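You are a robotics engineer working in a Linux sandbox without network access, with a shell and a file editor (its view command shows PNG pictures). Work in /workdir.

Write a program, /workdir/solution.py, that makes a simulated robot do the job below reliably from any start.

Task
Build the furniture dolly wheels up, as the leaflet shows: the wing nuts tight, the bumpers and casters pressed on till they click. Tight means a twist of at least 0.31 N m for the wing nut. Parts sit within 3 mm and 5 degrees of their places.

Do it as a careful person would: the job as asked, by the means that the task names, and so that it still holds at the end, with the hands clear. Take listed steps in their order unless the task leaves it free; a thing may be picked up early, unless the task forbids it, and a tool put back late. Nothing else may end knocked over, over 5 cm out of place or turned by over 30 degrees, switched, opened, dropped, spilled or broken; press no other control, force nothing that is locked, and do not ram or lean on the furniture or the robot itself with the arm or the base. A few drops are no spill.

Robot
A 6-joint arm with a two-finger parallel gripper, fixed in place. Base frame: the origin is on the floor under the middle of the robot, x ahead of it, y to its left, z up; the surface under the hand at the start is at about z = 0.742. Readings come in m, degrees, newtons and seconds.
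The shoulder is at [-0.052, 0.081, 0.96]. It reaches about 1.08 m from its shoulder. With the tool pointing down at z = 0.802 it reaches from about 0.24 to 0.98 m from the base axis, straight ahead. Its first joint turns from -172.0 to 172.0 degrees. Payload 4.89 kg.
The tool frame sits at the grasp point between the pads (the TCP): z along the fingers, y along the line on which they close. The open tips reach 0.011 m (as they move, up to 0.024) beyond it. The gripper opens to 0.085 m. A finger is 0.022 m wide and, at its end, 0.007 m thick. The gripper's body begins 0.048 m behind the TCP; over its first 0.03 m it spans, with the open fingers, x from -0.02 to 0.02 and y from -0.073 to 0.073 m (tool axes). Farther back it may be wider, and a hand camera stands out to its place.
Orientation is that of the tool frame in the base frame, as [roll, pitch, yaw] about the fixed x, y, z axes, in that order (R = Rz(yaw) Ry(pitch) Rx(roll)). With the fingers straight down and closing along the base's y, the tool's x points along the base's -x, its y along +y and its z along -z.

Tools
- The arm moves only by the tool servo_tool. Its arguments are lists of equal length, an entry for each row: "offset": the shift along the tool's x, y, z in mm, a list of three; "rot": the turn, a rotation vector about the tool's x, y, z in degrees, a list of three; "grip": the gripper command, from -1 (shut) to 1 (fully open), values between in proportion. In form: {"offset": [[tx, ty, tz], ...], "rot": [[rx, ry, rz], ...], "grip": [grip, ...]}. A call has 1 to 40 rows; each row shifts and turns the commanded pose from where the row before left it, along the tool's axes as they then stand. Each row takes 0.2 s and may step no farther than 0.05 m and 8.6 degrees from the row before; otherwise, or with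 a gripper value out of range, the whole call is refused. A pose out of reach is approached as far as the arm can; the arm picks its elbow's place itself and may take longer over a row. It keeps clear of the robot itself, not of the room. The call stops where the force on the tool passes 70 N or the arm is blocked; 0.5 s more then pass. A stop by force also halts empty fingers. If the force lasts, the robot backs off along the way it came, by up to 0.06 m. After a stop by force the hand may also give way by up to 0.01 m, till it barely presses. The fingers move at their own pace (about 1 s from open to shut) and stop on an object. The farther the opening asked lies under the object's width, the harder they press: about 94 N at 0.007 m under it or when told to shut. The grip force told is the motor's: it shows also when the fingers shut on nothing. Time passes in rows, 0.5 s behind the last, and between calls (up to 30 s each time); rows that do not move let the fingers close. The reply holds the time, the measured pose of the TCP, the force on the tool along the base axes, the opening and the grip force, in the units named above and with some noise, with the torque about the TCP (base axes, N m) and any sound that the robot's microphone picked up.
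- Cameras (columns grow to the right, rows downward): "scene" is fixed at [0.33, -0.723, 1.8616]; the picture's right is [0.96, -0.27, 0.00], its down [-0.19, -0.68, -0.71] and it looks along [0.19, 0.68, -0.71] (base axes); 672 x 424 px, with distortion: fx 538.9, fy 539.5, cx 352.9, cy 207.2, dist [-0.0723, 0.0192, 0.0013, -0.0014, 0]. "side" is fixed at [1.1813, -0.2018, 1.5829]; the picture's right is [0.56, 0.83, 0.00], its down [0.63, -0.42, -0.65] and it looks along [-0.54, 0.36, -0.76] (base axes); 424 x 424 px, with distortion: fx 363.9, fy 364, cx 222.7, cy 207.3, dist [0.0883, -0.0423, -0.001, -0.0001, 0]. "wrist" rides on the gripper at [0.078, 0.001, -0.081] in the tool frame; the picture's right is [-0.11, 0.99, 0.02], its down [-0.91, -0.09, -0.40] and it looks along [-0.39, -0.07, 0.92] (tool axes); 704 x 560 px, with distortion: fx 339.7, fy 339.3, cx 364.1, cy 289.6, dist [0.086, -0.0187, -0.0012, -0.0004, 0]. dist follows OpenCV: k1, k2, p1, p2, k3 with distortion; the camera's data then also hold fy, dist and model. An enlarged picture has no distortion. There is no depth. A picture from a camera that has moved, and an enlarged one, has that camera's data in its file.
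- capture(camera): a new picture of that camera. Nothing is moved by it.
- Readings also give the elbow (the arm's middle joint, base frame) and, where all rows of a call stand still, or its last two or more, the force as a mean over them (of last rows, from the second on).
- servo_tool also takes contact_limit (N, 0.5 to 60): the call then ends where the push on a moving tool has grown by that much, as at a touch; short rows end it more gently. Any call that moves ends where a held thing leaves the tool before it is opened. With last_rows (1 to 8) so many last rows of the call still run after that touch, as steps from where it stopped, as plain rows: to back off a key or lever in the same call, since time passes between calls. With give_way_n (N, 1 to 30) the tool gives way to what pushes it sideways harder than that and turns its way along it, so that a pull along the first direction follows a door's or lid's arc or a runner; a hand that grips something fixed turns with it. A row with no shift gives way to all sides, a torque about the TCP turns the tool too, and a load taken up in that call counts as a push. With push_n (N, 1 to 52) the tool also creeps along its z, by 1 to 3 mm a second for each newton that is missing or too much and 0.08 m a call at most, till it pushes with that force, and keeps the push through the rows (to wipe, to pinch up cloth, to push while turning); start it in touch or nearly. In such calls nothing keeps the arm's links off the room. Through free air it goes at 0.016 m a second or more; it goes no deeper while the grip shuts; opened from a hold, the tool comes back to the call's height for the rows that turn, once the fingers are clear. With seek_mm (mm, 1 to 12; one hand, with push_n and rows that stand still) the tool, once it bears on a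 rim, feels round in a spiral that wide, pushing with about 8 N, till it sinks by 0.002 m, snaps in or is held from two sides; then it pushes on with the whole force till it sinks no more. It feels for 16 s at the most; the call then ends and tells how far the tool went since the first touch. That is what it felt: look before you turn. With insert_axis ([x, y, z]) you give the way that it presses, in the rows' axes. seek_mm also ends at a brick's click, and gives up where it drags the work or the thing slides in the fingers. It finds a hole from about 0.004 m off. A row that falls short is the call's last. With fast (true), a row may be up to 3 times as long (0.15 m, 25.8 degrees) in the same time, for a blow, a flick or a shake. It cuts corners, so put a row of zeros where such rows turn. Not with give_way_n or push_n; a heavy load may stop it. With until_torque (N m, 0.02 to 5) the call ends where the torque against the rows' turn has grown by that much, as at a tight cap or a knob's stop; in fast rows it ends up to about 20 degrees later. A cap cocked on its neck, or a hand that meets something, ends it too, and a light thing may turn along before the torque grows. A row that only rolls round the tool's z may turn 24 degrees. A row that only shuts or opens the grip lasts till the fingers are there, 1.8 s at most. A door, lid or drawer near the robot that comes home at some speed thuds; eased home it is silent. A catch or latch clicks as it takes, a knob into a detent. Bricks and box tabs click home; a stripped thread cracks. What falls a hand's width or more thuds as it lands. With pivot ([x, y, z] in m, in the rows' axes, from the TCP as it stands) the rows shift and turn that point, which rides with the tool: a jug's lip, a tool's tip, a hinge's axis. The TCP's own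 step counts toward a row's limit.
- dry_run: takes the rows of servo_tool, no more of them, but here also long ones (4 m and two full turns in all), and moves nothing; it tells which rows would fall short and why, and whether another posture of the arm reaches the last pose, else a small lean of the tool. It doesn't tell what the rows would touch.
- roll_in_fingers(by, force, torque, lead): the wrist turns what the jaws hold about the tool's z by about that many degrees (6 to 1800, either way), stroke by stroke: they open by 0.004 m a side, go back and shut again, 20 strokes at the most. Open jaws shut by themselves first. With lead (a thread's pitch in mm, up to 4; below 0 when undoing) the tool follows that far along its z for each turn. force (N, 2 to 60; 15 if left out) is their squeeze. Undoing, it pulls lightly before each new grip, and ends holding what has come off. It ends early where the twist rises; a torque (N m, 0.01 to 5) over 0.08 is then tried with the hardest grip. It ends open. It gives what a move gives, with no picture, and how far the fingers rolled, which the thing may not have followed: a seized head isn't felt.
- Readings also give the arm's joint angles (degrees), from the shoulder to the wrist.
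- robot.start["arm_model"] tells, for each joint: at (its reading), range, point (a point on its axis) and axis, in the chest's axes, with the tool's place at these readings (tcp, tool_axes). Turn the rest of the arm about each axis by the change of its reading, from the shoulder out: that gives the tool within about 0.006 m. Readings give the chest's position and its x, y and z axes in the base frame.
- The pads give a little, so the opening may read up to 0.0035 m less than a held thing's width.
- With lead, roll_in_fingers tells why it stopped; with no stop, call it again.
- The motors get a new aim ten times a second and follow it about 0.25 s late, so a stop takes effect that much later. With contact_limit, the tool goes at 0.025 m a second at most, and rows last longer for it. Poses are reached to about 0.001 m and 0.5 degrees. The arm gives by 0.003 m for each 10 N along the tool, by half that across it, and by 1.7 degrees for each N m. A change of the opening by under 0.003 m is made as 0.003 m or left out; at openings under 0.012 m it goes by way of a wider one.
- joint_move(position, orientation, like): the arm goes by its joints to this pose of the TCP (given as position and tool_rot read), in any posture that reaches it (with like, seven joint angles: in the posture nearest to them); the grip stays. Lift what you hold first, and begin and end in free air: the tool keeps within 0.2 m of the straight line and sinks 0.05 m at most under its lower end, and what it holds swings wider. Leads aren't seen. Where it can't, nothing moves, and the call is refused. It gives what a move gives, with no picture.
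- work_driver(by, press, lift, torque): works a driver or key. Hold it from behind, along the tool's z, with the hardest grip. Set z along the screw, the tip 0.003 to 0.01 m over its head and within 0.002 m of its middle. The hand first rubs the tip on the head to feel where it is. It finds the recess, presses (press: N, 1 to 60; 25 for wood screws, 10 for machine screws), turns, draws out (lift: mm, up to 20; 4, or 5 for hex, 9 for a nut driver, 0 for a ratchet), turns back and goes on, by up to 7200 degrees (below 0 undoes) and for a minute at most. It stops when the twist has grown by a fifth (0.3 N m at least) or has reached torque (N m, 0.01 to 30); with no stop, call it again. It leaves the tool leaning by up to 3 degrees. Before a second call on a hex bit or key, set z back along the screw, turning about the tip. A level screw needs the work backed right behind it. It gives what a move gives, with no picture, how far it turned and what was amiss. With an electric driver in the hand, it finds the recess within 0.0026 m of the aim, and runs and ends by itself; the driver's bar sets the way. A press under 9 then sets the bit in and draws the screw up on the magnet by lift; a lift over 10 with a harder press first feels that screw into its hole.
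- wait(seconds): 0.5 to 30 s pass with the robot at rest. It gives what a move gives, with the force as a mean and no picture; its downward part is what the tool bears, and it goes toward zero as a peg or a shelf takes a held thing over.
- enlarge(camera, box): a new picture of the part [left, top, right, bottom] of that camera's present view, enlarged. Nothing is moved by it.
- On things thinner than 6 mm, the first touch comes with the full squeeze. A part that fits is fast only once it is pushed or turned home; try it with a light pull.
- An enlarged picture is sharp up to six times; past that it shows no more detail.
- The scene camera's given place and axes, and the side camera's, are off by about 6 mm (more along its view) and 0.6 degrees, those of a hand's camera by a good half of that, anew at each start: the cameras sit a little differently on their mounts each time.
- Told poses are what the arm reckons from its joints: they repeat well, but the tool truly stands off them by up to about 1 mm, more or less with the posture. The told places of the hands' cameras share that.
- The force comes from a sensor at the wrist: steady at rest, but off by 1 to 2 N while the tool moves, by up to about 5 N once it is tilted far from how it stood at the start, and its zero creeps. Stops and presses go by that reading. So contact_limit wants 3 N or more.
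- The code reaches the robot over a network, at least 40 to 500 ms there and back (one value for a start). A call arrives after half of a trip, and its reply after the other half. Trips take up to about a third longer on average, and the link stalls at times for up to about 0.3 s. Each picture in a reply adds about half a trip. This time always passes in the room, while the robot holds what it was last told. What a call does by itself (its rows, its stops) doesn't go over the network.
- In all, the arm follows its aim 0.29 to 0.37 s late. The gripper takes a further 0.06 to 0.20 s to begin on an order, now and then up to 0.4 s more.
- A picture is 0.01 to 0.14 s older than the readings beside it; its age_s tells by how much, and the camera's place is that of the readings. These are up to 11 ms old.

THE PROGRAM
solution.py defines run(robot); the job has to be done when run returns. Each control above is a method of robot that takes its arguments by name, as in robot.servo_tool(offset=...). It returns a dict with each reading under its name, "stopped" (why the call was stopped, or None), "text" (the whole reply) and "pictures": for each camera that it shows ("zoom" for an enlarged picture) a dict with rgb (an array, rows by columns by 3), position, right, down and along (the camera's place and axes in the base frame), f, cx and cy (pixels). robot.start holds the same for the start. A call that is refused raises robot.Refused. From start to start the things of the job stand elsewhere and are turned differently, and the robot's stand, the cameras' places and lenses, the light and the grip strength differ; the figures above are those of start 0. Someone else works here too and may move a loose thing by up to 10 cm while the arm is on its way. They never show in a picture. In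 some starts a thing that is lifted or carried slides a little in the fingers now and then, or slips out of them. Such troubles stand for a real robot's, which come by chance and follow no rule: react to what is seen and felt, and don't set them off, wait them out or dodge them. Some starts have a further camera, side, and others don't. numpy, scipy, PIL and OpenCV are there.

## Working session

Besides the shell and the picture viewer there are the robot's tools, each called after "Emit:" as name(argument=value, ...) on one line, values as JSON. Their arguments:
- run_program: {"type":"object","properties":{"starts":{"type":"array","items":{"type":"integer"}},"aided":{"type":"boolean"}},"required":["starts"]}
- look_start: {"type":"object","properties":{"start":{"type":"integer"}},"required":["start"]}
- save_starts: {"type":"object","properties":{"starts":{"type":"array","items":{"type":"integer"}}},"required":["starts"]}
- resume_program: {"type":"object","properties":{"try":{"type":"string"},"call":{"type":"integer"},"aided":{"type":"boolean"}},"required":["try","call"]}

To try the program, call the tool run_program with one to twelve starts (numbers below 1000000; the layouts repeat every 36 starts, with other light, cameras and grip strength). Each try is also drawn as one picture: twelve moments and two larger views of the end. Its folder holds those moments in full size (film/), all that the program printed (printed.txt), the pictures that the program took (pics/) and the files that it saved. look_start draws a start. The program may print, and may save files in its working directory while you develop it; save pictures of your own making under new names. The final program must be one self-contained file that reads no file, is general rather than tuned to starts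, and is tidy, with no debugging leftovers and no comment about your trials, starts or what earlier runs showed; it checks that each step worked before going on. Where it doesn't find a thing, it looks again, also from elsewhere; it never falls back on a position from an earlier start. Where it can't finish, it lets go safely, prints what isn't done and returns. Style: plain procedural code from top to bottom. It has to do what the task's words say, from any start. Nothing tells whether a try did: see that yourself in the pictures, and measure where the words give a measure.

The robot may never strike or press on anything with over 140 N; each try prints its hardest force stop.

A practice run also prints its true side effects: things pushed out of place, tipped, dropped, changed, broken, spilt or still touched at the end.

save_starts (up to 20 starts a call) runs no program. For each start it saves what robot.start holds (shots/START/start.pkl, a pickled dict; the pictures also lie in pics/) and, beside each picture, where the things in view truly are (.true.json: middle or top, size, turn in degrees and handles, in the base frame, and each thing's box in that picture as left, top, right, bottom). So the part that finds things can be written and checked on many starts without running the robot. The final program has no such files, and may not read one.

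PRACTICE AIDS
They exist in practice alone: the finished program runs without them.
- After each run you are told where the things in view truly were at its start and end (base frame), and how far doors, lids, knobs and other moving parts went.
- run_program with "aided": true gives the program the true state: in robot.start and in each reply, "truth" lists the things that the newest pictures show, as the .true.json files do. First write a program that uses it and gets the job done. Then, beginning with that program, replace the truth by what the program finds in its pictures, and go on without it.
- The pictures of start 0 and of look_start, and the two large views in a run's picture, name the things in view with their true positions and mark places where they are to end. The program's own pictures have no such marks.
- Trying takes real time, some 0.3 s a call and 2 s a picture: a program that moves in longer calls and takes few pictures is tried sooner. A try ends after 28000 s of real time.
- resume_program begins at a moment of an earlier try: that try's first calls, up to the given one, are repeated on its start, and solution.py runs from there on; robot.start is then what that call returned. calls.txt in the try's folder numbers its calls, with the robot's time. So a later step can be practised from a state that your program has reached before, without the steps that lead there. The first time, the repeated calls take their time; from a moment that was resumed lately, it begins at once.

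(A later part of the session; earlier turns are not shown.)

View /workdir/runs/043_start54/film.png

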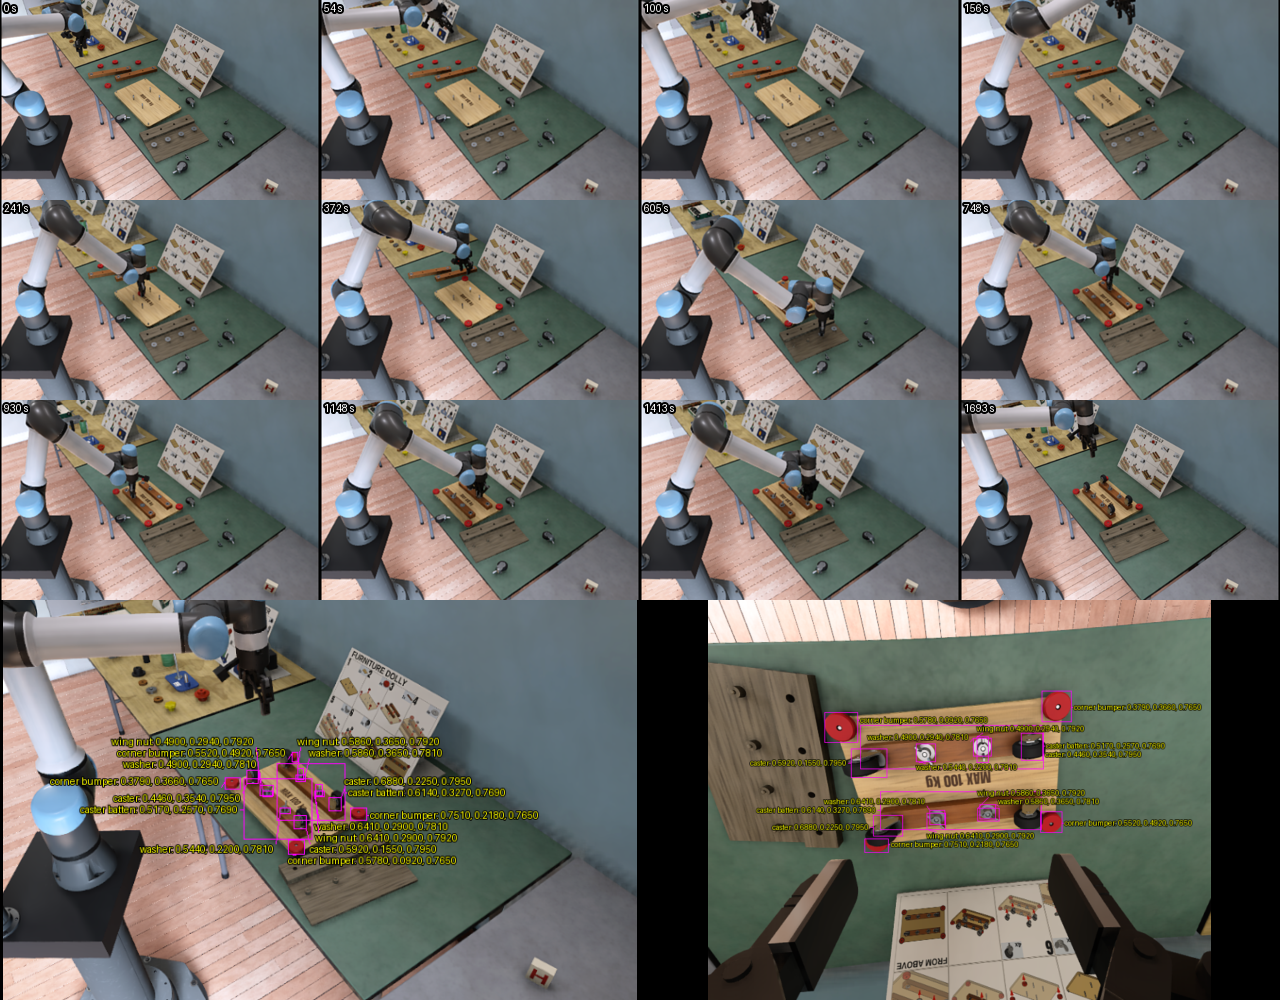

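```bash
cd /workdir && cat src/a_head.py src/b_models.py src/c_vision.py
```

```text
"""Builds the furniture dolly wheels up: bumpers, battens, washers, wing nuts, casters.

Lengths are in mm, angles in degrees, poses are 4 x 4 matrices in the base frame.
Everything is located by fitting edge models of the parts to pictures of the hand camera.
"""
import itertools

import cv2
import numpy as np
from numpy.linalg import inv, norm
from scipy.spatial import KDTree
from scipy.spatial.transform import Rotation

UP = np.array([0.0, 0.0, 1.0])
TABLE_ABOUT = 742.0   # the height that the task names; the true one is measured
TIGHT = 0.31          # N m; the nuts get well over this
SURE, FAIR, LIKELY = 0.78, 0.72, 0.52     # shares of a shape's edges that a picture has to bear out
arm = {}      # the robot and its latest readings
world = {}    # what has been found on the table
shapes = {}   # edge models at the size of this kit


class Setback(Exception):
    """A step did not go as planned."""


# ---------------------------------------------------------------- geometry

def shift(x, y, z):
    T = np.eye(4)
    T[:3, 3] = x, y, z
    return T


def turn(vector):
    T = np.eye(4)
    T[:3, :3] = cv2.Rodrigues(np.radians(np.array(vector, float)))[0]
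    return T


def rx(angle):
    return turn([angle, 0, 0])


def ry(angle):
    return turn([0, angle, 0])


def rz(angle):
    return turn([0, 0, angle])


def at(T):
    return T[:3, 3]


def apply(T, points):
    return np.asarray(points, float) @ T[:3, :3].T + T[:3, 3]


def placed(T, position):
    """T with its origin at position."""
    return shift(*(position - at(T))) @ T


def raised(T, height):
    return shift(0, 0, height) @ T


def turned(T, vector, pivot):
    """T turned by a rotation vector about a point."""
    return shift(*pivot) @ turn(vector) @ shift(*-np.asarray(pivot)) @ T


def rotvec(T):
    return Rotation.from_matrix(T[:3, :3]).as_rotvec(degrees=True)


def unit(v):
    return v / (norm(v, axis=-1, keepdims=True) + 1e-12)


def bearing(v):
    return np.degrees(np.arctan2(v[1], v[0]))


def wrap(angle, period=360):
    return (angle + period / 2) % period - period / 2


def between(a, b):
    return np.degrees(np.arccos(np.clip(unit(a) @ unit(b), -1, 1)))


def apart(a, b):
    """Level distance of two points."""
    return norm((np.asarray(a)[..., :2] - np.asarray(b)[..., :2]), axis=-1)


# ---------------------------------------------------------------- edge models
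# A convex solid is a stack of closed outlines. A shape holds points along the edges of its
# solids and of its holes, each with the normals of the two faces that meet there.

def lathe(profile, T=np.eye(4), sides=40):
    a = np.arange(sides) * 2 * np.pi / sides
    unit_ring = np.c_[np.cos(a), np.sin(a)] / np.cos(np.pi / sides)
    return apply(T, [np.c_[r * unit_ring, np.full(sides, z)] for r, z in profile])


def prism(outline, low, high, T=np.eye(4)):
    return apply(T, [[(x, y, z) for x, y in outline] for z in (low, high)])


def block(x0, x1, y0, y1, z0, z1):
    return prism([(x0, y0), (x1, y0), (x1, y1), (x0, y1)], z0, z1)


def hole(radius, T):
    """A circle on the face that looks along the z of T."""
    return lathe([(radius, 0)], T)[0], T[:3, 2]


def skin(stack, spacing):
    """Points all over a solid's faces."""
    rings = [np.broadcast_to(stack[0].mean(0), stack[0].shape), *stack, np.broadcast_to(stack[-1].mean(0), stack[0].shape)]
    points = []
    for a, b in zip(rings, rings[1:]):
        layers = np.linspace(a, b, int(norm(b - a, axis=1).max() / spacing) + 2)
        for here, ahead in zip(layers.swapaxes(0, 1), np.roll(layers, -1, 1).swapaxes(0, 1)):
            points.append(np.linspace(here, ahead, int(norm(ahead - here, axis=1).max() / spacing) + 2).reshape(-1, 3))
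    return np.vstack(points)


def make_shape(solids, holes=(), scale=1.0, spacing=2.5, middle=None):
    """solids: (stack of outlines, weight of each outline's edge); holes count fully."""
    edges, planes = [], []
    for stack, weights in solids:
        stack = stack * scale
        weights = np.broadcast_to(weights, len(stack))
        ahead = np.roll(stack, -1, axis=1)
        walls = unit(np.cross(ahead[:-1] - stack[:-1], stack[1:] - stack[:-1]))
        cap = np.broadcast_to(unit(np.cross(stack[0], ahead[0]).sum(0)), (1,) + stack.shape[1:])
        normals = np.concatenate([cap, walls, cap])
        corners = np.concatenate([stack[:1], stack])
        normals = normals * np.sign(((corners - stack.mean(axis=(0, 1))) * normals).sum(2, keepdims=True))
        faces = np.concatenate([normals, (corners * normals).sum(2, keepdims=True)], axis=2)
        planes.append(np.vstack([faces[0, :1], faces[-1, :1], faces[1:-1].reshape(-1, 4)]))
        for i, k in np.ndindex(stack.shape[:2]):
            edges.append((stack[i, k], ahead[i, k], normals[i, k], normals[i + 1, k], weights[i], False))
            if i:
                edges.append((stack[i - 1, k], stack[i, k], normals[i, k - 1], normals[i, k],
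                              (weights[i - 1] + weights[i]) / 2, False))
    for ring, normal in holes:
        edges += [(a * scale, b * scale, normal, normal, 1.0, True) for a, b in zip(ring, np.roll(ring, -1, 0))]
    rows = []
    for a, b, left, right, weight, drawn in edges:
        count = max(1, round(norm(b - a) / spacing))
        rest = np.r_[unit(b - a), left, right, weight, drawn or left @ right < 0.9]
        rows += [np.concatenate([a + (b - a) * (k + 0.5) / count, rest]) for k in range(count)]
    rows = np.array(rows)
    points = rows[:, :3]
    middle = (points.min(0) + points.max(0)) / 2 if middle is None else np.array(middle) * scale
    cloud = np.vstack([points[rows[:, 13] > 0]] + [skin(stack * scale, spacing) for stack, _ in solids])
    cloud = cloud[np.unique(np.round(cloud / max(spacing, 3.5)), axis=0, return_index=True)[1]]
    return dict(points=points, along=rows[:, 3:6], left=rows[:, 6:9], right=rows[:, 9:12], weight=rows[:, 12],
                crease=rows[:, 13] > 0, planes=planes, middle=middle, radius=norm(points - middle, axis=1).max(),
                cloud=cloud, tree=KDTree(cloud))


def joined(shape, other, T, weight):
    """A shape with another one fixed to it in pose T."""
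    R = T[:3, :3].T
    added = dict(points=apply(T, other["points"]), cloud=apply(T, other["cloud"]), along=other["along"] @ R,
                 left=other["left"] @ R, right=other["right"] @ R, weight=weight * other["weight"], crease=other["crease"])
    planes = [np.c_[faces[:, :3] @ R, faces[:, 3] + faces[:, :3] @ R @ at(T)] for faces in other["planes"]]
    return dict(shape, planes=shape["planes"] + planes, **{key: np.concatenate([shape[key], added[key]]) for key in added})


CORNERS = ((1, 1), (-1, 1), (-1, -1), (1, -1))
PIN, BOLT, SOCKET = (176, 111), (48, 62), 128     # places on the deck and along a batten
DECK_TOP, BATTEN_TOP, SOCKET_TOP, WASHER_TOP = 18, 42, 44, 44
PIN_TOP, BOLT_TOP, STEM = 32.3, 55.5, 21
AXLE = (12, 0, 40)
RACK_BOARD, RACK_POST, RACK_BAR = 8, 20, 24         # heights on the rack that holds washers and casters
RACK_HOLES, RACK_ROW = -76.5, (-120, -40, 40, 120)
PIN_PROFILE = [(4, DECK_TOP), (4, PIN_TOP - 2.5), (2.3, PIN_TOP)]
BOLT_PROFILE = [(4, DECK_TOP), (4, BOLT_TOP - 1.5), (2.75, BOLT_TOP)]
# The parts in the leaflet's order, with their places on the deck; and how far over its place each first meets it.
SEATS = {"bumper": [(x, y, DECK_TOP) for x in (PIN[0], -PIN[0]) for y in (PIN[1], -PIN[1])],
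         "batten": [(0, y, DECK_TOP) for y in (BOLT[1], -BOLT[1])],
         "washer": [(x, y, BATTEN_TOP) for x in (-BOLT[0], BOLT[0]) for y in (BOLT[1], -BOLT[1])],
         "nut": [(x, y, WASHER_TOP) for x in (-BOLT[0], BOLT[0]) for y in (BOLT[1], -BOLT[1])],
         "caster": [(x, y, SOCKET_TOP) for x in (SOCKET, -SOCKET) for y in (BOLT[1], -BOLT[1])]}
ENTRY = {"bumper": 14.3, "batten": 37.5, "washer": 13.5, "nut": 11.5, "caster": STEM}


def deck_shape(scale):
    rim = [(173 * sx + 16.9 * np.cos(a), 108 * sy + 16.9 * np.sin(a))
           for k, (sx, sy) in enumerate(CORNERS) for a in np.radians(np.arange(0, 91, 15) + 90 * k)]
    posts = [(lathe(profile, shift(x * sx, y * sy, 0), 16), (0, 0.3, 1))
             for (x, y), profile in ((PIN, PIN_PROFILE), (BOLT, BOLT_PROFILE)) for sx, sy in CORNERS]
    return make_shape([(prism(rim, 0, DECK_TOP - 0.2), (0.1, 0.5))] + posts, scale=scale, spacing=6)


def build_shapes(scale):
    """All parts of the kit keep their proportions; scale is the size of this one."""
    def add(name, solids, holes=(), spacing=2.5, middle=None):
        shapes[name] = make_shape(solids, holes, scale, spacing, middle)

    shapes["deck"] = shapes["dolly"] = deck_shape(scale)    # the dolly grows as parts are fitted
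    add("pin", [(lathe(PIN_PROFILE, sides=24), (0.3, 0.3, 1))], spacing=1)
    add("bolt", [(lathe([(4, 46)] + BOLT_PROFILE[1:], sides=24), (0, 0.4, 1))], spacing=1)
    add("bumper", [(lathe([(20, 0), (22, 3), (22, 13), (20, 16)]), (0.7, 0.4, 0.6, 1))],
        [hole(4.3, shift(0, 0, 16)), hole(5.8, rx(180))])    # its hole is countersunk underneath
    add("washer", [(lathe([(15, 0), (15, 2)]), (0.3, 1))], [hole(4.5, shift(0, 0, 2))])
    wing = [(7, 2), (17, 7), (21, 16), (18.8, 22), (13, 21.2), (7, 11.5)]
    add("nut", [(lathe([(9.5, 0), (8, 12)]), (0.3, 1))]
        + [(prism(wing, -1.75, 1.75, rz(a) @ rx(90)), 0.6) for a in (0, 180)],
        [hole(4.27, shift(0, 0, 12)), hole(4.27, rx(180))], 1.5)
    ends = [shift(side * SOCKET, 0, 26) for side in (1, -1)]
    flange = [(12.85, -2), (12, 0)]
    add("socket", [(lathe(flange, shift(0, 0, SOCKET_TOP)), (0.3, 1))], [hole(7.25, shift(0, 0, SOCKET_TOP))])
    add("batten", [(block(-150, 150, -20, 20, 0, 23.9), (0.3, 1))] + [(lathe(flange, T), (0.3, 1)) for T in ends],
        [hole(4.6, shift(side * BOLT[0], 0, 24)) for side in (1, -1)] + [hole(7.25, T) for T in ends], 4)
    fork = [(6.3, 48.7), (-13.8, 20.2), (-13.8, 9.5), (14.9, 9.5), (22.9, 40.1), (18, 48.7)]
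    head = [(lathe([(11.8, 0), (16, 3.1), (16, 11.2)]), 0.5),
            (lathe([(21.9, -9.7), (24.9, -5.9), (24.9, 5.9), (21.9, 9.7)], shift(*AXLE) @ rx(90)), 1)]
    head += [(prism(fork, side * 11, side * 13.8, rx(90)), (0.4, 1)) for side in (1, -1)]
    hubs = [hole(15, shift(*AXLE) @ rx(a) @ shift(0, 0, 9.7)) for a in (90, -90)]
    add("caster", head + [(lathe([(3.1, -STEM), (4.95, 3 - STEM), (4.95, 0)], sides=20), (1, 0.5, 0.5))], hubs,
        middle=AXLE)
    add("caster head", head, hubs)
    add("rack", [(block(-107, 92, -154, 154, 0, RACK_BOARD), (0.3, 1)), (block(-107, -47, -154, 154, 8, RACK_BAR), (0.2, 0.7))]
        + [(lathe([(7, RACK_BOARD), (7, RACK_POST)], shift(0, y, 0), 16), 0) for y in RACK_ROW],
        [hole(5.5, shift(RACK_HOLES, y, RACK_BAR)) for y in RACK_ROW], 5)
    shapes["leaflet"] = make_shape([(prism([(0, 0), (280, 0), (170, 272), (120, 272)], -218, 218, rz(90) @ rx(90)), 1)],
                                   spacing=10)


def hidden(planes, points, eye):
    """Which of the points are covered, seen from eye, by convex solids given as their planes."""
    covered = np.zeros(len(points), bool)
    for faces in planes:
        start = points @ faces[:, :3].T - faces[:, 3] + 0.2
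        slope = faces[:, :3] @ eye - faces[:, 3] + 0.2 - start
        cut = -start / np.where(abs(slope) < 1e-9, 1e-9, slope)
        covered |= np.where(slope < 0, cut, 0).max(1, initial=0) < np.where(slope >= 0, cut, 1).min(1, initial=1)
    return covered


def tip_depth(gap):
    """How far the fingertips reach beyond the TCP at this opening."""
    return np.sqrt(57 ** 2 - (gap / 2 - 6) ** 2) - 33


def finger_boxes(gap):
    """The fingers as boxes (x0, x1, y0, y1, z0, z1) in the tool frame."""
    tip, y = tip_depth(gap), gap / 2
    one = [(-11.5, 11.5, y, y + 7.5, tip - 38, tip), (-9, 9, y + 2, y + 16, tip - 38, tip - 9),
           (-15, 15, y, y + 21, tip - 62, tip - 37), (-20, 20, y + 2, y + 36, tip - 90, tip - 48)]
    return one + [(x0, x1, -y1, -y0, z0, z1) for x0, x1, y0, y1, z0, z1 in one]


def finger_planes(gap):
    """The fingers and the palm, as they screen the hand camera."""
    axes = np.array([[-1, 0, 0], [1, 0, 0], [0, -1, 0], [0, 1, 0], [0, 0, -1], [0, 0, 1]])
    return [np.c_[axes, np.array(box) * axes.sum(1) + 1.5] for box in finger_boxes(gap) + [(-38, 38, -45, 45, -90, -63)]]

# ---------------------------------------------------------------- fitting shapes to pictures
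# A view is an enlarged (so undistorted) picture with the camera's told pose, the tool's pose
# and the things that ride in front of the lens.

def eye_of(view):
    return view["told"] @ arm["eye_fix"]


def pixels(view, points):
    q = apply(inv(eye_of(view)), points)
    return view["f"] * q[..., :2] / np.maximum(q[..., 2:], 1.0) + view["centre"]


def smoothed(view, sigma):
    """The picture at a set brightness with its shadows lifted, blurred by about sigma pixels."""
    level = max(0, round(2 * np.log2(max(sigma, 1e-3) / 0.9)))
    if level not in view["blurs"]:
        lifted = np.sqrt(view["rgb"].astype(np.float32) + 6)
        lifted *= 220 / lifted.mean()
        view["blurs"][level] = cv2.GaussianBlur(lifted, (0, 0), 0.9 * 2 ** (level / 2))
    return view["blurs"][level]


def in_sight(view, points):
    """Which of the points lie in the picture and behind neither the fingers nor what they hold."""
    uv = pixels(view, points)
    clear = (uv > 4).all(1) & (uv < view["size"] - 5).all(1)
    for planes, T in view["screens"]:
        clear[clear] = ~hidden(planes, apply(inv(T), points[clear]), apply(inv(T), at(eye_of(view))))
    return clear


def outline(shape, T, eye):
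    """Places, directions and weights of the edge points that show from eye."""
    local = apply(inv(T), eye)
    rays = local - shape["points"]
    left, right = (rays * shape["left"]).sum(1) > 0, (rays * shape["right"]).sum(1) > 0
    shown = np.flatnonzero(((left ^ right) | (shape["crease"] & left)) & (shape["weight"] > 0))
    shown = shown[~hidden(shape["planes"], shape["points"][shown], local)]
    return apply(T, shape["points"][shown]), shape["along"][shown] @ T[:3, :3].T, shape["weight"][shown]


def find_edges(shape, T, view, reach):
    """For each visible edge point: place, direction across, way to the picture's edge, weight, clearness."""
    eye = at(eye_of(view))
    points, along, weight = outline(shape, T, eye)
    keep = in_sight(view, points) & (norm(np.cross(unit(points - eye), along), axis=1) > 0.25)
    points, along, weight = points[keep], along[keep], weight[keep]
    if not len(points):
        return points, along, weight, weight, weight
    across = unit(np.cross(points - eye, along))
    pixel = np.median((points - eye) @ eye_of(view)[:3, 2]) / view["f"]
    reach = max(reach, 3 * pixel)
    step = max(reach / 12, 0.7 * pixel)
    ways = np.arange(-round(reach / step) - 2, round(reach / step) + 3) * step
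    picture = smoothed(view, 0.9 * step / pixel)
    profile = 0
    for side in (-2 * step, 0, 2 * step):
        uv = pixels(view, (points + side * along)[:, None] + ways[:, None] * across[:, None])
        profile = profile + cv2.remap(picture, uv.astype(np.float32), None, cv2.INTER_LINEAR,
                                      borderMode=cv2.BORDER_REPLICATE) / 3
    slope = norm(profile[:, 2:] - profile[:, :-2], axis=2)
    floor = 2.5 * np.percentile(slope, 20) + 1.5
    before, here, after = slope[:, :-2], slope[:, 1:-1], slope[:, 2:]
    clearness = np.clip((here - min(floor, 8)) / 8, 0, 1) * (here >= before) * (here > after)
    best = (clearness * here ** 0.3 * np.exp(-1.5 * (ways[2:-2] / reach) ** 2)).argmax(1)
    pick = np.arange(len(points)), best
    bend = np.minimum(before[pick] - 2 * here[pick] + after[pick], -1e-6)
    way = ways[2:-2][best] + step * np.clip((before[pick] - after[pick]) / (2 * bend), -0.5, 0.5)
    return points, across, way, weight, clearness[pick]


def agreement(shape, T, views):
    """The share of the shape's visible edges that the pictures bear out."""
    found = total = 0
    for view in views:
        pixel = norm(at(T) - at(eye_of(view))) / view["f"]
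        tolerance = max(0.3 + min(shape["radius"], 100) / 150, 0.9 * pixel)
        _, _, way, weight, clearness = find_edges(shape, T, view, 2 * tolerance)
        found += (weight * np.minimum(2 * clearness, 1) * (abs(way) < tolerance)).sum()
        total += weight.sum()
    return found / max(total, 12)


def exposure(shape, T, view):
    """1 if enough of a shape shows for its fit to be trusted, else less."""
    points = outline(shape, T, at(eye_of(view)))[0]
    return min(1.0, in_sight(view, points).sum() / (0.55 * len(points) + 1))


def robust_step(A, ways, weights, softness, slack, so_far):
    """Least squares that discounts outliers; slack says how far each unknown may stray."""
    step = np.zeros(A.shape[1])
    for _ in range(4):
        w = 4 * weights / (1 + ((ways - A @ step) / softness) ** 2) ** 2 / max(softness, 0.3) ** 2 * 0.09
        step = np.linalg.solve(A.T @ (w[:, None] * A) + np.diag(slack ** -2.0),
                               A.T @ (w * ways) - so_far / slack ** 2)
    return step


def fit(shape, T, views, slack, reach=2.0, axes=np.eye(4)):
    """Draws the pose T to the pictures' edges. slack: leeway of the three shifts and turns along axes."""
    slack, so_far, R = np.maximum(np.array(slack, float), 1e-3), np.zeros(6), axes[:3, :3]
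    for span in np.geomspace(reach, min(reach, 0.5 + shape["radius"] / 200), 5):
        found = [find_edges(shape, T, view, span) for view in views]
        points, across, ways, weight, clearness = (np.concatenate(column) for column in zip(*found))
        pivot = apply(T, shape["middle"])
        A = np.c_[across @ R, np.radians(np.cross(points - pivot, across)) @ R]
        step = robust_step(A, ways, weight * clearness, 0.5 * span, slack, so_far)
        so_far += step
        T = shift(*R @ step[:3]) @ turned(T, R @ step[3:], pivot)
    return T, agreement(shape, T, views)


def from_above(view, middle, half, cell):
    """The picture laid on the level square round middle, and which of its cells are seen."""
    ticks = np.arange(-round(half / cell), round(half / cell) + 1) * cell
    places = np.dstack(np.meshgrid(ticks, ticks) + (np.zeros((len(ticks),) * 2),)) + middle
    pixel = norm(middle - at(eye_of(view))) / view["f"]
    flat = cv2.remap(smoothed(view, 0.5 * cell / pixel), pixels(view, places).astype(np.float32), None,
                     cv2.INTER_LINEAR, borderMode=cv2.BORDER_REPLICATE)
    coarse = cv2.resize(places, (len(ticks) // 6 + 1,) * 2)
    seen = in_sight(view, coarse.reshape(-1, 3)).reshape(coarse.shape[:2])
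    return flat, cv2.resize(seen.astype(np.float32), flat.shape[:2]) > 0.99


def edge_maps(flat, seen):
    """For eight directions, how surely an edge crosses that direction at each cell (0 to 1)."""
    gx, gy = cv2.Sobel(flat, cv2.CV_32F, 1, 0) / 4, cv2.Sobel(flat, cv2.CV_32F, 0, 1) / 4
    xx, yy, xy = (gx * gx).sum(2), (gy * gy).sum(2), (gx * gy).sum(2)
    power = xx + yy
    floor = 6 * np.percentile(power[seen], 30) + 30 if seen.any() else 1.0
    strength = power / (0.5 * power + 0.5 * cv2.dilate(power, np.ones((3, 3))) + floor) * seen
    cos2, sin2 = (xx - yy) / (power + 1e-6), 2 * xy / (power + 1e-6)
    maps = [strength * np.maximum(cos2 * np.cos(a) + sin2 * np.sin(a), 0) ** 2 for a in np.arange(8) * np.pi / 4]
    return [cv2.GaussianBlur(m.astype(np.float32), (0, 0), 0.6) for m in maps]


def long_lines(flat, length):
    """The cells on straight edges that are longer than the thing sought, and so not its own."""
    marked = np.zeros(flat.shape[:2], np.uint8)
    for colour in cv2.split(cv2.convertScaleAbs(flat, alpha=0.7)) if length < len(flat) else ():
        lines = cv2.createLineSegmentDetector().detect(colour)[0]
        for a, b in () if lines is None else lines.reshape(-1, 2, 2).round().astype(int):
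            if norm(a - b) > length:
                cv2.line(marked, a.tolist(), b.tolist(), 1, 3)
    return marked > 0


def match(maps, offsets, along, weight, margin):
    """Slides edge points (offsets in cells) over the maps; the result is smaller by margin all round."""
    size = len(maps[0]) - 2 * margin
    corners = np.clip(np.round(offsets).astype(int) + margin, 0, 2 * margin)
    directions = np.round(np.arctan2(along[:, 0], -along[:, 1]) / np.pi * 8).astype(int) % 8
    total = np.zeros((size, size), np.float32)
    for (x, y), direction, w in zip(corners, directions, weight):
        cv2.scaleAdd(maps[direction][y:y + size, x:x + size], float(w), total, total)
    return total / max(weight.sum(), 1e-6)


def search(shape, guesses, view, within, keep=3, spread=0.0, cell=0.5):
    """Tries each guessed pose at all level shifts up to within; gives the best few unlike poses, spread apart."""
    eye = at(eye_of(view))
    cell = max(cell, shape["radius"] / 150, min(within / 100, shape["radius"] / 36))
    middle = np.mean([apply(T, shape["middle"]) for T in guesses], axis=0)
    slant = norm(eye - middle) / (eye[2] - middle[2])
    margin = round((shape["radius"] * min(slant + 0.1, 2) + 10) / cell)
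    flat, seen = from_above(view, middle, (margin + round(within / cell)) * cell, cell)
    maps = edge_maps(flat, seen & ~long_lines(flat, 2.2 * shape["radius"] / cell))
    results, sides = [], {}
    for T in guesses:
        side = tuple(apply(inv(T), eye).round())
        if side not in sides:
            edges = outline(shape, np.eye(4), np.array(side))
            sides[side] = [column[::len(column) // 130 + 1] for column in edges]
        points, along, weight = sides[side]
        ends = [eye + (p - eye) * ((middle[2] - eye[2]) / (p[:, 2:] - eye[2]))
                for p in (apply(T, points), apply(T, points + 0.5 * along))]
        scores = match(maps, (ends[0] - middle)[:, :2] / cell, ends[1] - ends[0], weight, margin)
        for _ in range(min(keep, 3)):
            _, top, _, where = cv2.minMaxLoc(scores)
            results.append((top, (np.array(where) - len(scores) // 2) * cell, T))
            cv2.circle(scores, where, max(6, int(spread / cell)), 0.0, -1)
    results.sort(key=lambda result: -result[0])
    best = []
    for top, way, T in results:
        if len(best) == keep or top < 0.12:
            break
        T = shift(*way, 0) @ T
        gaps = [apart(apply(T, shape["middle"]), apply(B, shape["middle"])) for B in best]
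        crowded = sum(gap < 25 for gap in gaps) >= max(3, keep * 25 / within)    # clutter must not take all the places
        if not crowded and all(gap >= spread and (gap > 8 * cell or norm((T - B)[:3, :3]) > 0.6) for gap, B in zip(gaps, best)):
            best.append(T)
    return best
```

```bash
cd /workdir && cat src/d_arm.py src/e_deck.py src/i_main.py
```

```text
# ---------------------------------------------------------------- the arm

HAND_DOWN = np.diag([-1.0, 1.0, -1.0, 1.0])
OPEN = 85.0
HOVER = 70.0    # the hand looks at a part from this far behind its grip
WRIST = 68.0    # radius of the wrist's housings


def hand(position, heading, tilt=0.0):
    """Tool pose whose camera looks along heading, the fingers swung that way by tilt from straight down."""
    return shift(*position) @ rz(heading) @ ry(-tilt) @ HAND_DOWN


def read_arm_model(start):
    """Link lengths, from the axes of the joints."""
    model = start["arm_model"]
    point, axis = np.array(model["point"]) * 1000, np.array(model["axis"])

    def link(a, b):
        return norm(np.cross(point[b] - point[a], axis[1]))

    wrist = point[5] + axis[1] * ((point[6] - point[5]) @ axis[1])
    wrist = wrist + axis[5] * ((point[6] - wrist) @ axis[5])
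    arm.update(base=np.array(start["chest position"]) * 1000 + [point[0][0], point[0][1], point[1][2]],
               upper=link(1, 3), fore=link(3, 4), aside=(wrist - point[0]) @ axis[1],
               neck=norm(np.cross(wrist - point[4], axis[1])), hand=norm(np.array(model["tcp"]) * 1000 - wrist))


def posture(T):
    """Base turn and the three wrist angles for a tool pose, and the forearm's end (out, up) from the shoulder."""
    z = T[:3, 2]
    wrist = at(T) - arm["hand"] * z - arm["base"]
    swing = np.arctan2(wrist[1], wrist[0]) - np.arcsin(min(1, arm["aside"] / norm(wrist[:2])))
    out, left = np.array([np.cos(swing), np.sin(swing), 0]), np.array([-np.sin(swing), np.cos(swing), 0])
    back = unit(z[2] * out - (z @ out) * UP)
    end = wrist + arm["neck"] * back
    angles = swing, np.arctan2(-back[2], -back @ out), np.arcsin(z @ left), np.arctan2(-back @ T[:3, 1], back @ T[:3, 0])
    return np.degrees(angles), np.array([end @ out, end[2]])


def in_reach(T, spare=8):
    (_, pitch, side, roll), end = posture(T)
    return bool(abs(roll) < 172 and abs(side) < 72 and abs(pitch) < 100 and end[0] > 130
                and norm(end) < arm["upper"] + arm["fore"] - spare)


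def path(A, B, step=45.0, twist=7.5):
    """Poses from A to B on a straight line; the wrist angles blend, so none runs past its end."""
    first, last = posture(A)[0], posture(B)[0]
    count = max(1, int(np.ceil(norm(at(B) - at(A)) / step)))
    while True:
        poses = [A]
        for share in np.arange(1, count + 1) / count:
            swing, pitch, side, roll = first + share * (last - first)
            poses.append(shift(*(at(A) + share * (at(B) - at(A)))) @ rz(swing) @ ry(-pitch) @ rx(side) @ rz(-roll)
                         @ HAND_DOWN)
        widest = max(norm(rotvec(inv(a) @ b)) for a, b in zip(poses, poses[1:]))
        if widest <= twist:
            return poses[1:]
        count = max(count + 1, int(count * widest / twist))


def note(reply):
    T = shift(*np.array(reply["position"]) * 1000)
    T[:3, :3] = Rotation.from_euler("xyz", reply["tool_rot"], degrees=True).as_matrix()
    arm.update(T=T, gap=reply["finger_gap"] * 1000, squeeze=reply["gripper_force"],
               force=np.array(reply.get("mean force", reply["force"])), twist=reply["wrist_torque"][2])
    arm["clicked"] |= any(line.startswith("heard") and ("snap" in line or "click" in line)
                          for line in reply["text"].splitlines())
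    arm["clock"] = reply["clock"]  #D
    return reply


def follow_aim(travel, stopped):
    """Rows add to the commanded pose, which the readings only scatter round: keep a running estimate of it."""
    off, twist = at(arm["T"]) - at(arm["aim"]), rotvec(arm["T"] @ inv(arm["aim"]))
    if stopped or norm(off) > 2.5 or norm(twist) > 1.2:
        arm.update(aim=arm["T"], doubt=np.ones(2))
        return
    doubt = arm["doubt"] + [0.05 + arm["doubt"][1] * (travel / 150) ** 2, 0.02]
    arm["doubt"] = gain = doubt / (doubt + 1)
    arm["aim"] = shift(*gain[0] * off) @ turned(arm["aim"], gain[1] * twist, at(arm["aim"]))


def slipped():
    """Notes that the hand has lost its load, and where."""
    held, arm["held"] = arm["held"], None
    world["lost"] = held["kind"], at(arm["T"] @ held["grip"])
    return Setback("the %s slipped out of the fingers" % held["kind"])


def send(poses, openings=None, loaded=False, **options):
    """Runs the tool through poses, a row each. A loaded tool is held off its commanded pose by what it bears on."""
    openings = openings or [arm["opening"]] * len(poses)
    for k in range(0, len(poses), 40):
        chain = [arm["aim"]] + poses[k:k + 40]
        steps = [inv(a) @ b for a, b in zip(chain, chain[1:])]
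        reply = note(arm["robot"].servo_tool(
            offset=[at(s).round(3).tolist() for s in steps], rot=[rotvec(s).round(4).tolist() for s in steps],
            grip=[float(np.clip(2 * o / OPEN - 1, -1, 1)) for o in openings[k:k + 40]], **options))
        arm.update(aim=chain[-1], opening=openings[k:k + 40][-1])
        extra = [l[:110] for l in reply["text"].split("\n") if not l.startswith(("clock", "position", "tool_rot", "force", "wrist_torque", "finger_gap", "gripper_force", "joint angles", "elbow", "joints allow", "chest", "mean force", "stops so far")) and "as was asked" not in l]  #D
        if extra: log("  !", extra, at(arm["T"]), arm["force"])  #D
        if reply["stopped"] or not loaded:
            follow_aim(norm(at(chain[-1]) - at(chain[0])), reply["stopped"])
        if arm["held"] and (arm["gap"] < arm["held"]["least"] or "left the tool" in (reply["stopped"] or "")):
            raise slipped()
        if reply["stopped"] and not (options or loaded):
            raise Setback("the arm was stopped on its way")
        if reply["stopped"]:
            break
    return reply


def go(*targets, step=45.0, rest=1, **options):
    poses = [arm["aim"]]
    for T in targets:
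        poses += path(poses[-1], T, step) + [T] * rest
    return send(poses[1:], **options)


def feel(T, force=6.0, step=2.5):
    """Creeps to T; tells whether it touched something on the way."""
    return bool(go(T, step=step, contact_limit=force)["stopped"])


def set_fingers(opening, **options):
    return send([arm["aim"]], [min(opening, OPEN)], **options)


def told_pose(picture):
    T = shift(*np.array(picture["position"]) * 1000)
    T[:3, :3] = Rotation.from_matrix(np.c_[picture["right"], picture["down"], picture["along"]]).as_matrix()
    return T


def sight(tool, picture=None):
    """The view that the hand camera has from this tool pose; without a picture it only tells what would show."""
    lens, screens = picture or arm["lens"], [(finger_planes(arm["gap"]), tool)]
    if arm["held"]:
        screens.append((shapes[arm["held"]["kind"]]["planes"], tool @ arm["held"]["grip"]))
    return dict(rgb=lens["rgb"], size=np.array(lens["rgb"].shape[1::-1]), f=lens["f"], blurs={}, screens=screens,
                centre=np.array([lens["cx"], lens["cy"]]) - 0.5, told=tool @ arm["mount"], tool=tool)


def look(points=None, margin=0.0):
    """A view from the hand camera: all of it, or enlarged round the points with a margin in mm."""
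    whole = sight(arm["T"])
    size = whole["size"]
    low, high = np.zeros(2), size
    if points is not None:
        points = np.atleast_2d(points)
        uv = pixels(whole, points)
        pad = whole["f"] * margin / np.maximum(apply(inv(eye_of(whole)), points)[:, 2:], 20)
        low, high = np.clip((uv - pad).min(0), 0, size), np.clip((uv + pad).max(0), 0, size)
        half = size / 2 * np.clip(((high - low) / size).max(), 1 / 6, 1)
        middle = np.clip((low + high) / 2, half, size - half)
        low, high = middle - half, middle + half
    picture = arm["robot"].enlarge(camera="wrist", box=[int(round(v)) for v in (*low, *high)])["pictures"]["zoom"]
    return sight(told_pose(picture) @ inv(arm["mount"]), picture)


def wake(robot):
    for store in (arm, world, shapes):
        store.clear()
    arm.update(robot=robot, eye_fix=np.eye(4), doubt=np.ones(2), held=None, clicked=False)
    world.update({"loose": [], "built": [], "tried": [], "empty": [], "rack score": LIKELY, "tight": False})
    note(robot.start)
    read_arm_model(robot.start)
    lens = robot.start["pictures"].get("wrist") or robot.capture(camera="wrist")["pictures"]["wrist"]
    arm.update(aim=arm["T"], opening=OPEN, lens=lens, mount=inv(arm["T"]) @ told_pose(lens))


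# ---------------------------------------------------------------- finding the deck, truing the camera

def sized(scale):
    return np.diag([scale, scale, scale, 1.0])


def outward(point):
    """The bearing of a point from the arm's first joint."""
    return bearing(point - arm["base"])


def lookout(azimuth, radius=620.0, height=260.0):
    """A tool pose high over the table, from which the camera looks down on it."""
    return hand(apply(shift(*arm["base"]) @ rz(azimuth), [radius, 0, height]), azimuth)


def adjust(deck, views, reach, eye_slack):
    """Fits the deck's pose and size (both in the matrix deck) and the camera's seat on the hand to the views."""
    shape = shapes["plain deck"]
    slack = np.r_[30, 30, 8, 0.05, 0.05, 10, 0.05, np.full(3, 4 * eye_slack), np.full(3, 0.5 * eye_slack)]
    so_far = np.r_[np.zeros(7), at(arm["eye_fix"]), rotvec(arm["eye_fix"])]
    for span in np.geomspace(reach, 1.0, 7):
        rows = []
        for view in views:
            points, across, ways, weight, clearness = find_edges(shape, deck, view, span)
            eye, spokes = eye_of(view), points - at(deck)
            rows.append(np.c_[across, np.radians(np.cross(spokes, across)), (spokes * across).sum(1),
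                              -across @ eye[:3, :3], -np.radians(np.cross(points - at(eye), across)) @ eye[:3, :3],
                              ways, weight * clearness])
        rows = np.vstack(rows)
        step = robust_step(rows[:, :13], rows[:, 13], rows[:, 14], 0.5 * span, slack, so_far)
        so_far += step
        deck = shift(*step[:3]) @ turned(deck, step[3:6], at(deck)) @ sized(1 + step[6])
        arm["eye_fix"] = arm["eye_fix"] @ shift(*step[7:10]) @ turn(step[10:])
    return deck, agreement(shape, deck, views)


def spot_deck(view, level):
    """The deck, of any size, in a wide view of a table at about this level; or None."""
    eye = eye_of(view)
    below = np.r_[at(eye)[:2] + 0.5 * eye[:2, 2] * (at(eye)[2] - level), level]
    guesses = [shift(*below) @ rz(yaw) @ sized(scale) for yaw in range(0, 180, 3) for scale in (0.93, 0.97, 1.02, 1.07)]
    fits = [adjust(T, [view], 14, 1e-4) for T in search(shapes["plain deck"], guesses, view, 350, 4)]
    deck, score = max(fits, key=lambda result: result[1], default=(None, 0))
    return deck if score > 0.55 else None


def find_deck():
    """Sweeps the camera round the robot till it has the deck; then looks at it from many sides."""
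    shapes["plain deck"] = deck_shape(1.0)
    first = outward(at(arm["T"]))
    go(placed(arm["aim"], np.r_[at(arm["aim"])[:2], at(lookout(0))[2]]), rest=0)
    for azimuth in sorted(range(-120, 121, 30), key=lambda a: abs(a - first)):
        go(lookout(azimuth, 540), rest=2)
        deck = spot_deck(look(), TABLE_ABOUT)
        if deck is not None and measure_deck(outward(at(deck))):
            return True
    return False


def measure_deck(azimuth):
    go(lookout(azimuth, 560), rest=2)
    views = [look()]
    deck = spot_deck(views[0], TABLE_ABOUT)
    if deck is None:
        return False
    if deck[:3, 1] @ (at(deck) - arm["base"]) < 0:
        deck = deck @ rz(180)
    away = bearing(deck[:3, 1])
    for x in (170, -170):
        go(hand(apply(deck, [x, -40, 220]), away), rest=2)
        views.append(look(apply(deck, shapes["plain deck"]["cloud"]), 25))
    deck, score = adjust(deck, views, 10, 1.0)
    for sx, sy, heading, tilt in ((-1, -1, 140, 0), (-1, 1, 50, 0), (1, 1, -40, 0), (1, -1, -130, 0),
                                  (-1, -1, -90, -35), (1, -1, -90, 30)):
        if score < 0.6:
            return False
        bolt = apply(deck, [sx * BOLT[0], sy * BOLT[1], BOLT_TOP])
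        go(hand(bolt, away + heading, tilt) @ shift(0, 0, -55), rest=2)
        views += [look(apply(deck, shapes["plain deck"]["cloud"]), 15), look(bolt, 25)]
        deck, score = adjust(deck, views, 4, 1.0)
    log("deck", at(deck), bearing(deck[:3, 0]), norm(deck[:3, 0]) * 100, at(arm["eye_fix"]), rotvec(arm["eye_fix"]), score)  #D
    world.update(scale=norm(deck[:3, 0]), level=at(deck)[2], deck=shift(*at(deck)) @ rz(bearing(deck[:3, 0])))
    world["bench"] = world["deck"]
    build_shapes(world["scale"])
    return score > 0.6



# ---------------------------------------------------------------- the job

HIGH_PLACES = [(x * side, y, 480) for side, y in ((1, -110), (-1, 130)) for x in (380, 0, -380)]
LOW_PLACES = [(x * side, y, 350) for side, y in ((1, -90), (-1, 230)) for x in (-500, -250, 0, 250, 500)]
SEARCHES = ((HIGH_PLACES, False), (HIGH_PLACES, True), (LOW_PLACES, False), (LOW_PLACES, True))


def beside(kind, T, gap):
    """The loose parts that come within gap of a part in this pose, seen from above."""
    tree = KDTree(cloud(kind, T)[:, :2])
    return [part for part in world["loose"] if tree.query(cloud(part["kind"], part["T"])[:, :2])[0].min() < gap]


def next_move(kind, seat):
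    """The part to move next and the plan for it: one that is in the way, else one of the kind; looks again for those."""
    for places, thorough in ((None, False),) + SEARCHES:
        if places:
            survey(places, [kind], thorough)
        follow_up(kind, [])
        parts = [part for part in world["loose"] if part["kind"] == kind]
        parts.sort(key=lambda part: (part["T"][2, 2] < 0.98, apart(at(part["T"]), arm["base"])))
        neighbours = [other for part in parts for other in beside(kind, part["T"], 40) if other["kind"] != kind]
        strays = [part for part in beside("deck", world["deck"], 3) if part["T"][2, 3] > world["level"] + 15]
        groups = beside(kind, world["deck"] @ seat, 6) + strays, parts + neighbours
        for group, lift in itertools.product(groups, (True, False)):
            for part in group:
                plan = plan_move(part, seat if part["kind"] == kind else None) if lift else plan_drag(part)
                log("plan", part["kind"], at(inv(world["deck"]) @ part["T"]).round(), *((plan["width"], plan["room"], plan["cost"], posture(part["T"] @ plan["grip"])[0].round(), plan["seat"] is not None and posture(world["deck"] @ plan["seat"] @ plan["grip"])[0].round()) if plan and lift else [plan and plan["way"], lift]))  #D
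                if plan:
                    return part, plan
        forget(*parts)
    return None, None


def bring(kind, seat):
    """Takes a part and sets it on the seat; one that lies badly is only moved. Tells whether there was one to take."""
    part, plan = next_move(kind, seat)
    if not plan:
        return False
    world["tried"].append(part["T"] @ plan["grip"])
    if "way" in plan:
        drag(part, plan)
        return True
    pick(part, plan)
    world["tried"].clear()
    if plan["seat"] is None:
        put_aside()
        return True
    world["in work"], world["tight"], arm["clicked"] = plan["seat"], False, False
    slide_on(plan["seat"])
    if kind == "nut":
        start_thread()
    if kind == "caster" and plan["grip"][2, 2] < -0.99:
        press()
    let_go()
    return True


def mount(kind, seat):
    """One attempt to fill a seat. Tells whether there was anything to try."""
    if "lost" in world and "in work" not in world:
        look_round(*world.pop("lost"))
    for part in beside(kind, world["deck"] @ seat, 6):
        if part["kind"] == kind and part["T"][2, 2] > 0.98 and apart(at(part["T"]), at(world["deck"] @ seat)) < 2.5:
            forget(part)
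            world["in work"] = seat
    if "in work" not in world and not bring(kind, seat):
        return False
    if "in work" in world:
        done, seat = fasten(kind), world.pop("in work")
        if not done:
            world.setdefault("lost", (kind, at(world["deck"] @ seat)))
            raise Setback("the %s is not on its place" % kind)
        world.pop("lost", None)
        world["tight"] = arm["clicked"] = False
    return True


def free_hand():
    """After a setback: lays down what is still held and brings the open hand into free air."""
    try:
        if arm["held"]:
            world.pop("in work", None)
            return put_aside()
    except Setback:
        held, arm["held"] = arm["held"], None
        if held:
            feel(placed(arm["aim"], np.r_[at(arm["aim"])[:2], world["level"] + 25]), 4, 5)
            world["lost"] = held["kind"], at(arm["T"] @ held["grip"])
    set_fingers(arm["gap"] + 12, loaded=True)
    if clearance(arm["aim"], OPEN, obstacles(), floor=30) < 30:
        feel(drawn_in(raised(arm["aim"], HOVER), 0), 15, 5)


def explore():
    if not find_deck():
        raise Setback("the deck is not to be seen")
    find_leaflet()
    for places, thorough in SEARCHES[:2]:
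        survey(places, list(SEATS), thorough)
    world["table"] = cv2.convexHull(obstacles()[:, :2].astype(np.float32))


def build():
    for kind in SEATS:
        for _ in range(40):
            if not free_seats(kind):
                break
            checkpoint()  #D
            try:
                if not mount(kind, free_seats(kind)[0]):
                    print("No %s is found that the hand can take." % kind)
                    return
            except Setback as setback:
                print("Trying again: %s." % setback)
                free_hand()
        if free_seats(kind):
            raise Setback("too many attempts with the %ss" % kind)


def run(robot):
    wake(robot)
    try:
        explore()
        build()
    except (Setback, robot.Refused) as setback:
        print("Giving up: %s." % setback)
    try:
        if "deck" in world:
            free_hand()
            travel(lookout(outward(at(world["deck"])), 500, 150))
    except (Setback, robot.Refused) as setback:
        print("The hand stays where it is: %s." % setback)
    left = ["%d x %s" % (count, kind) for kind in SEATS
            if (count := len(SEATS[kind]) - [name for name, _ in world["built"]].count(kind))]
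    print("Not done: " + ", ".join(left) + "." if left else "The dolly is built.")
```

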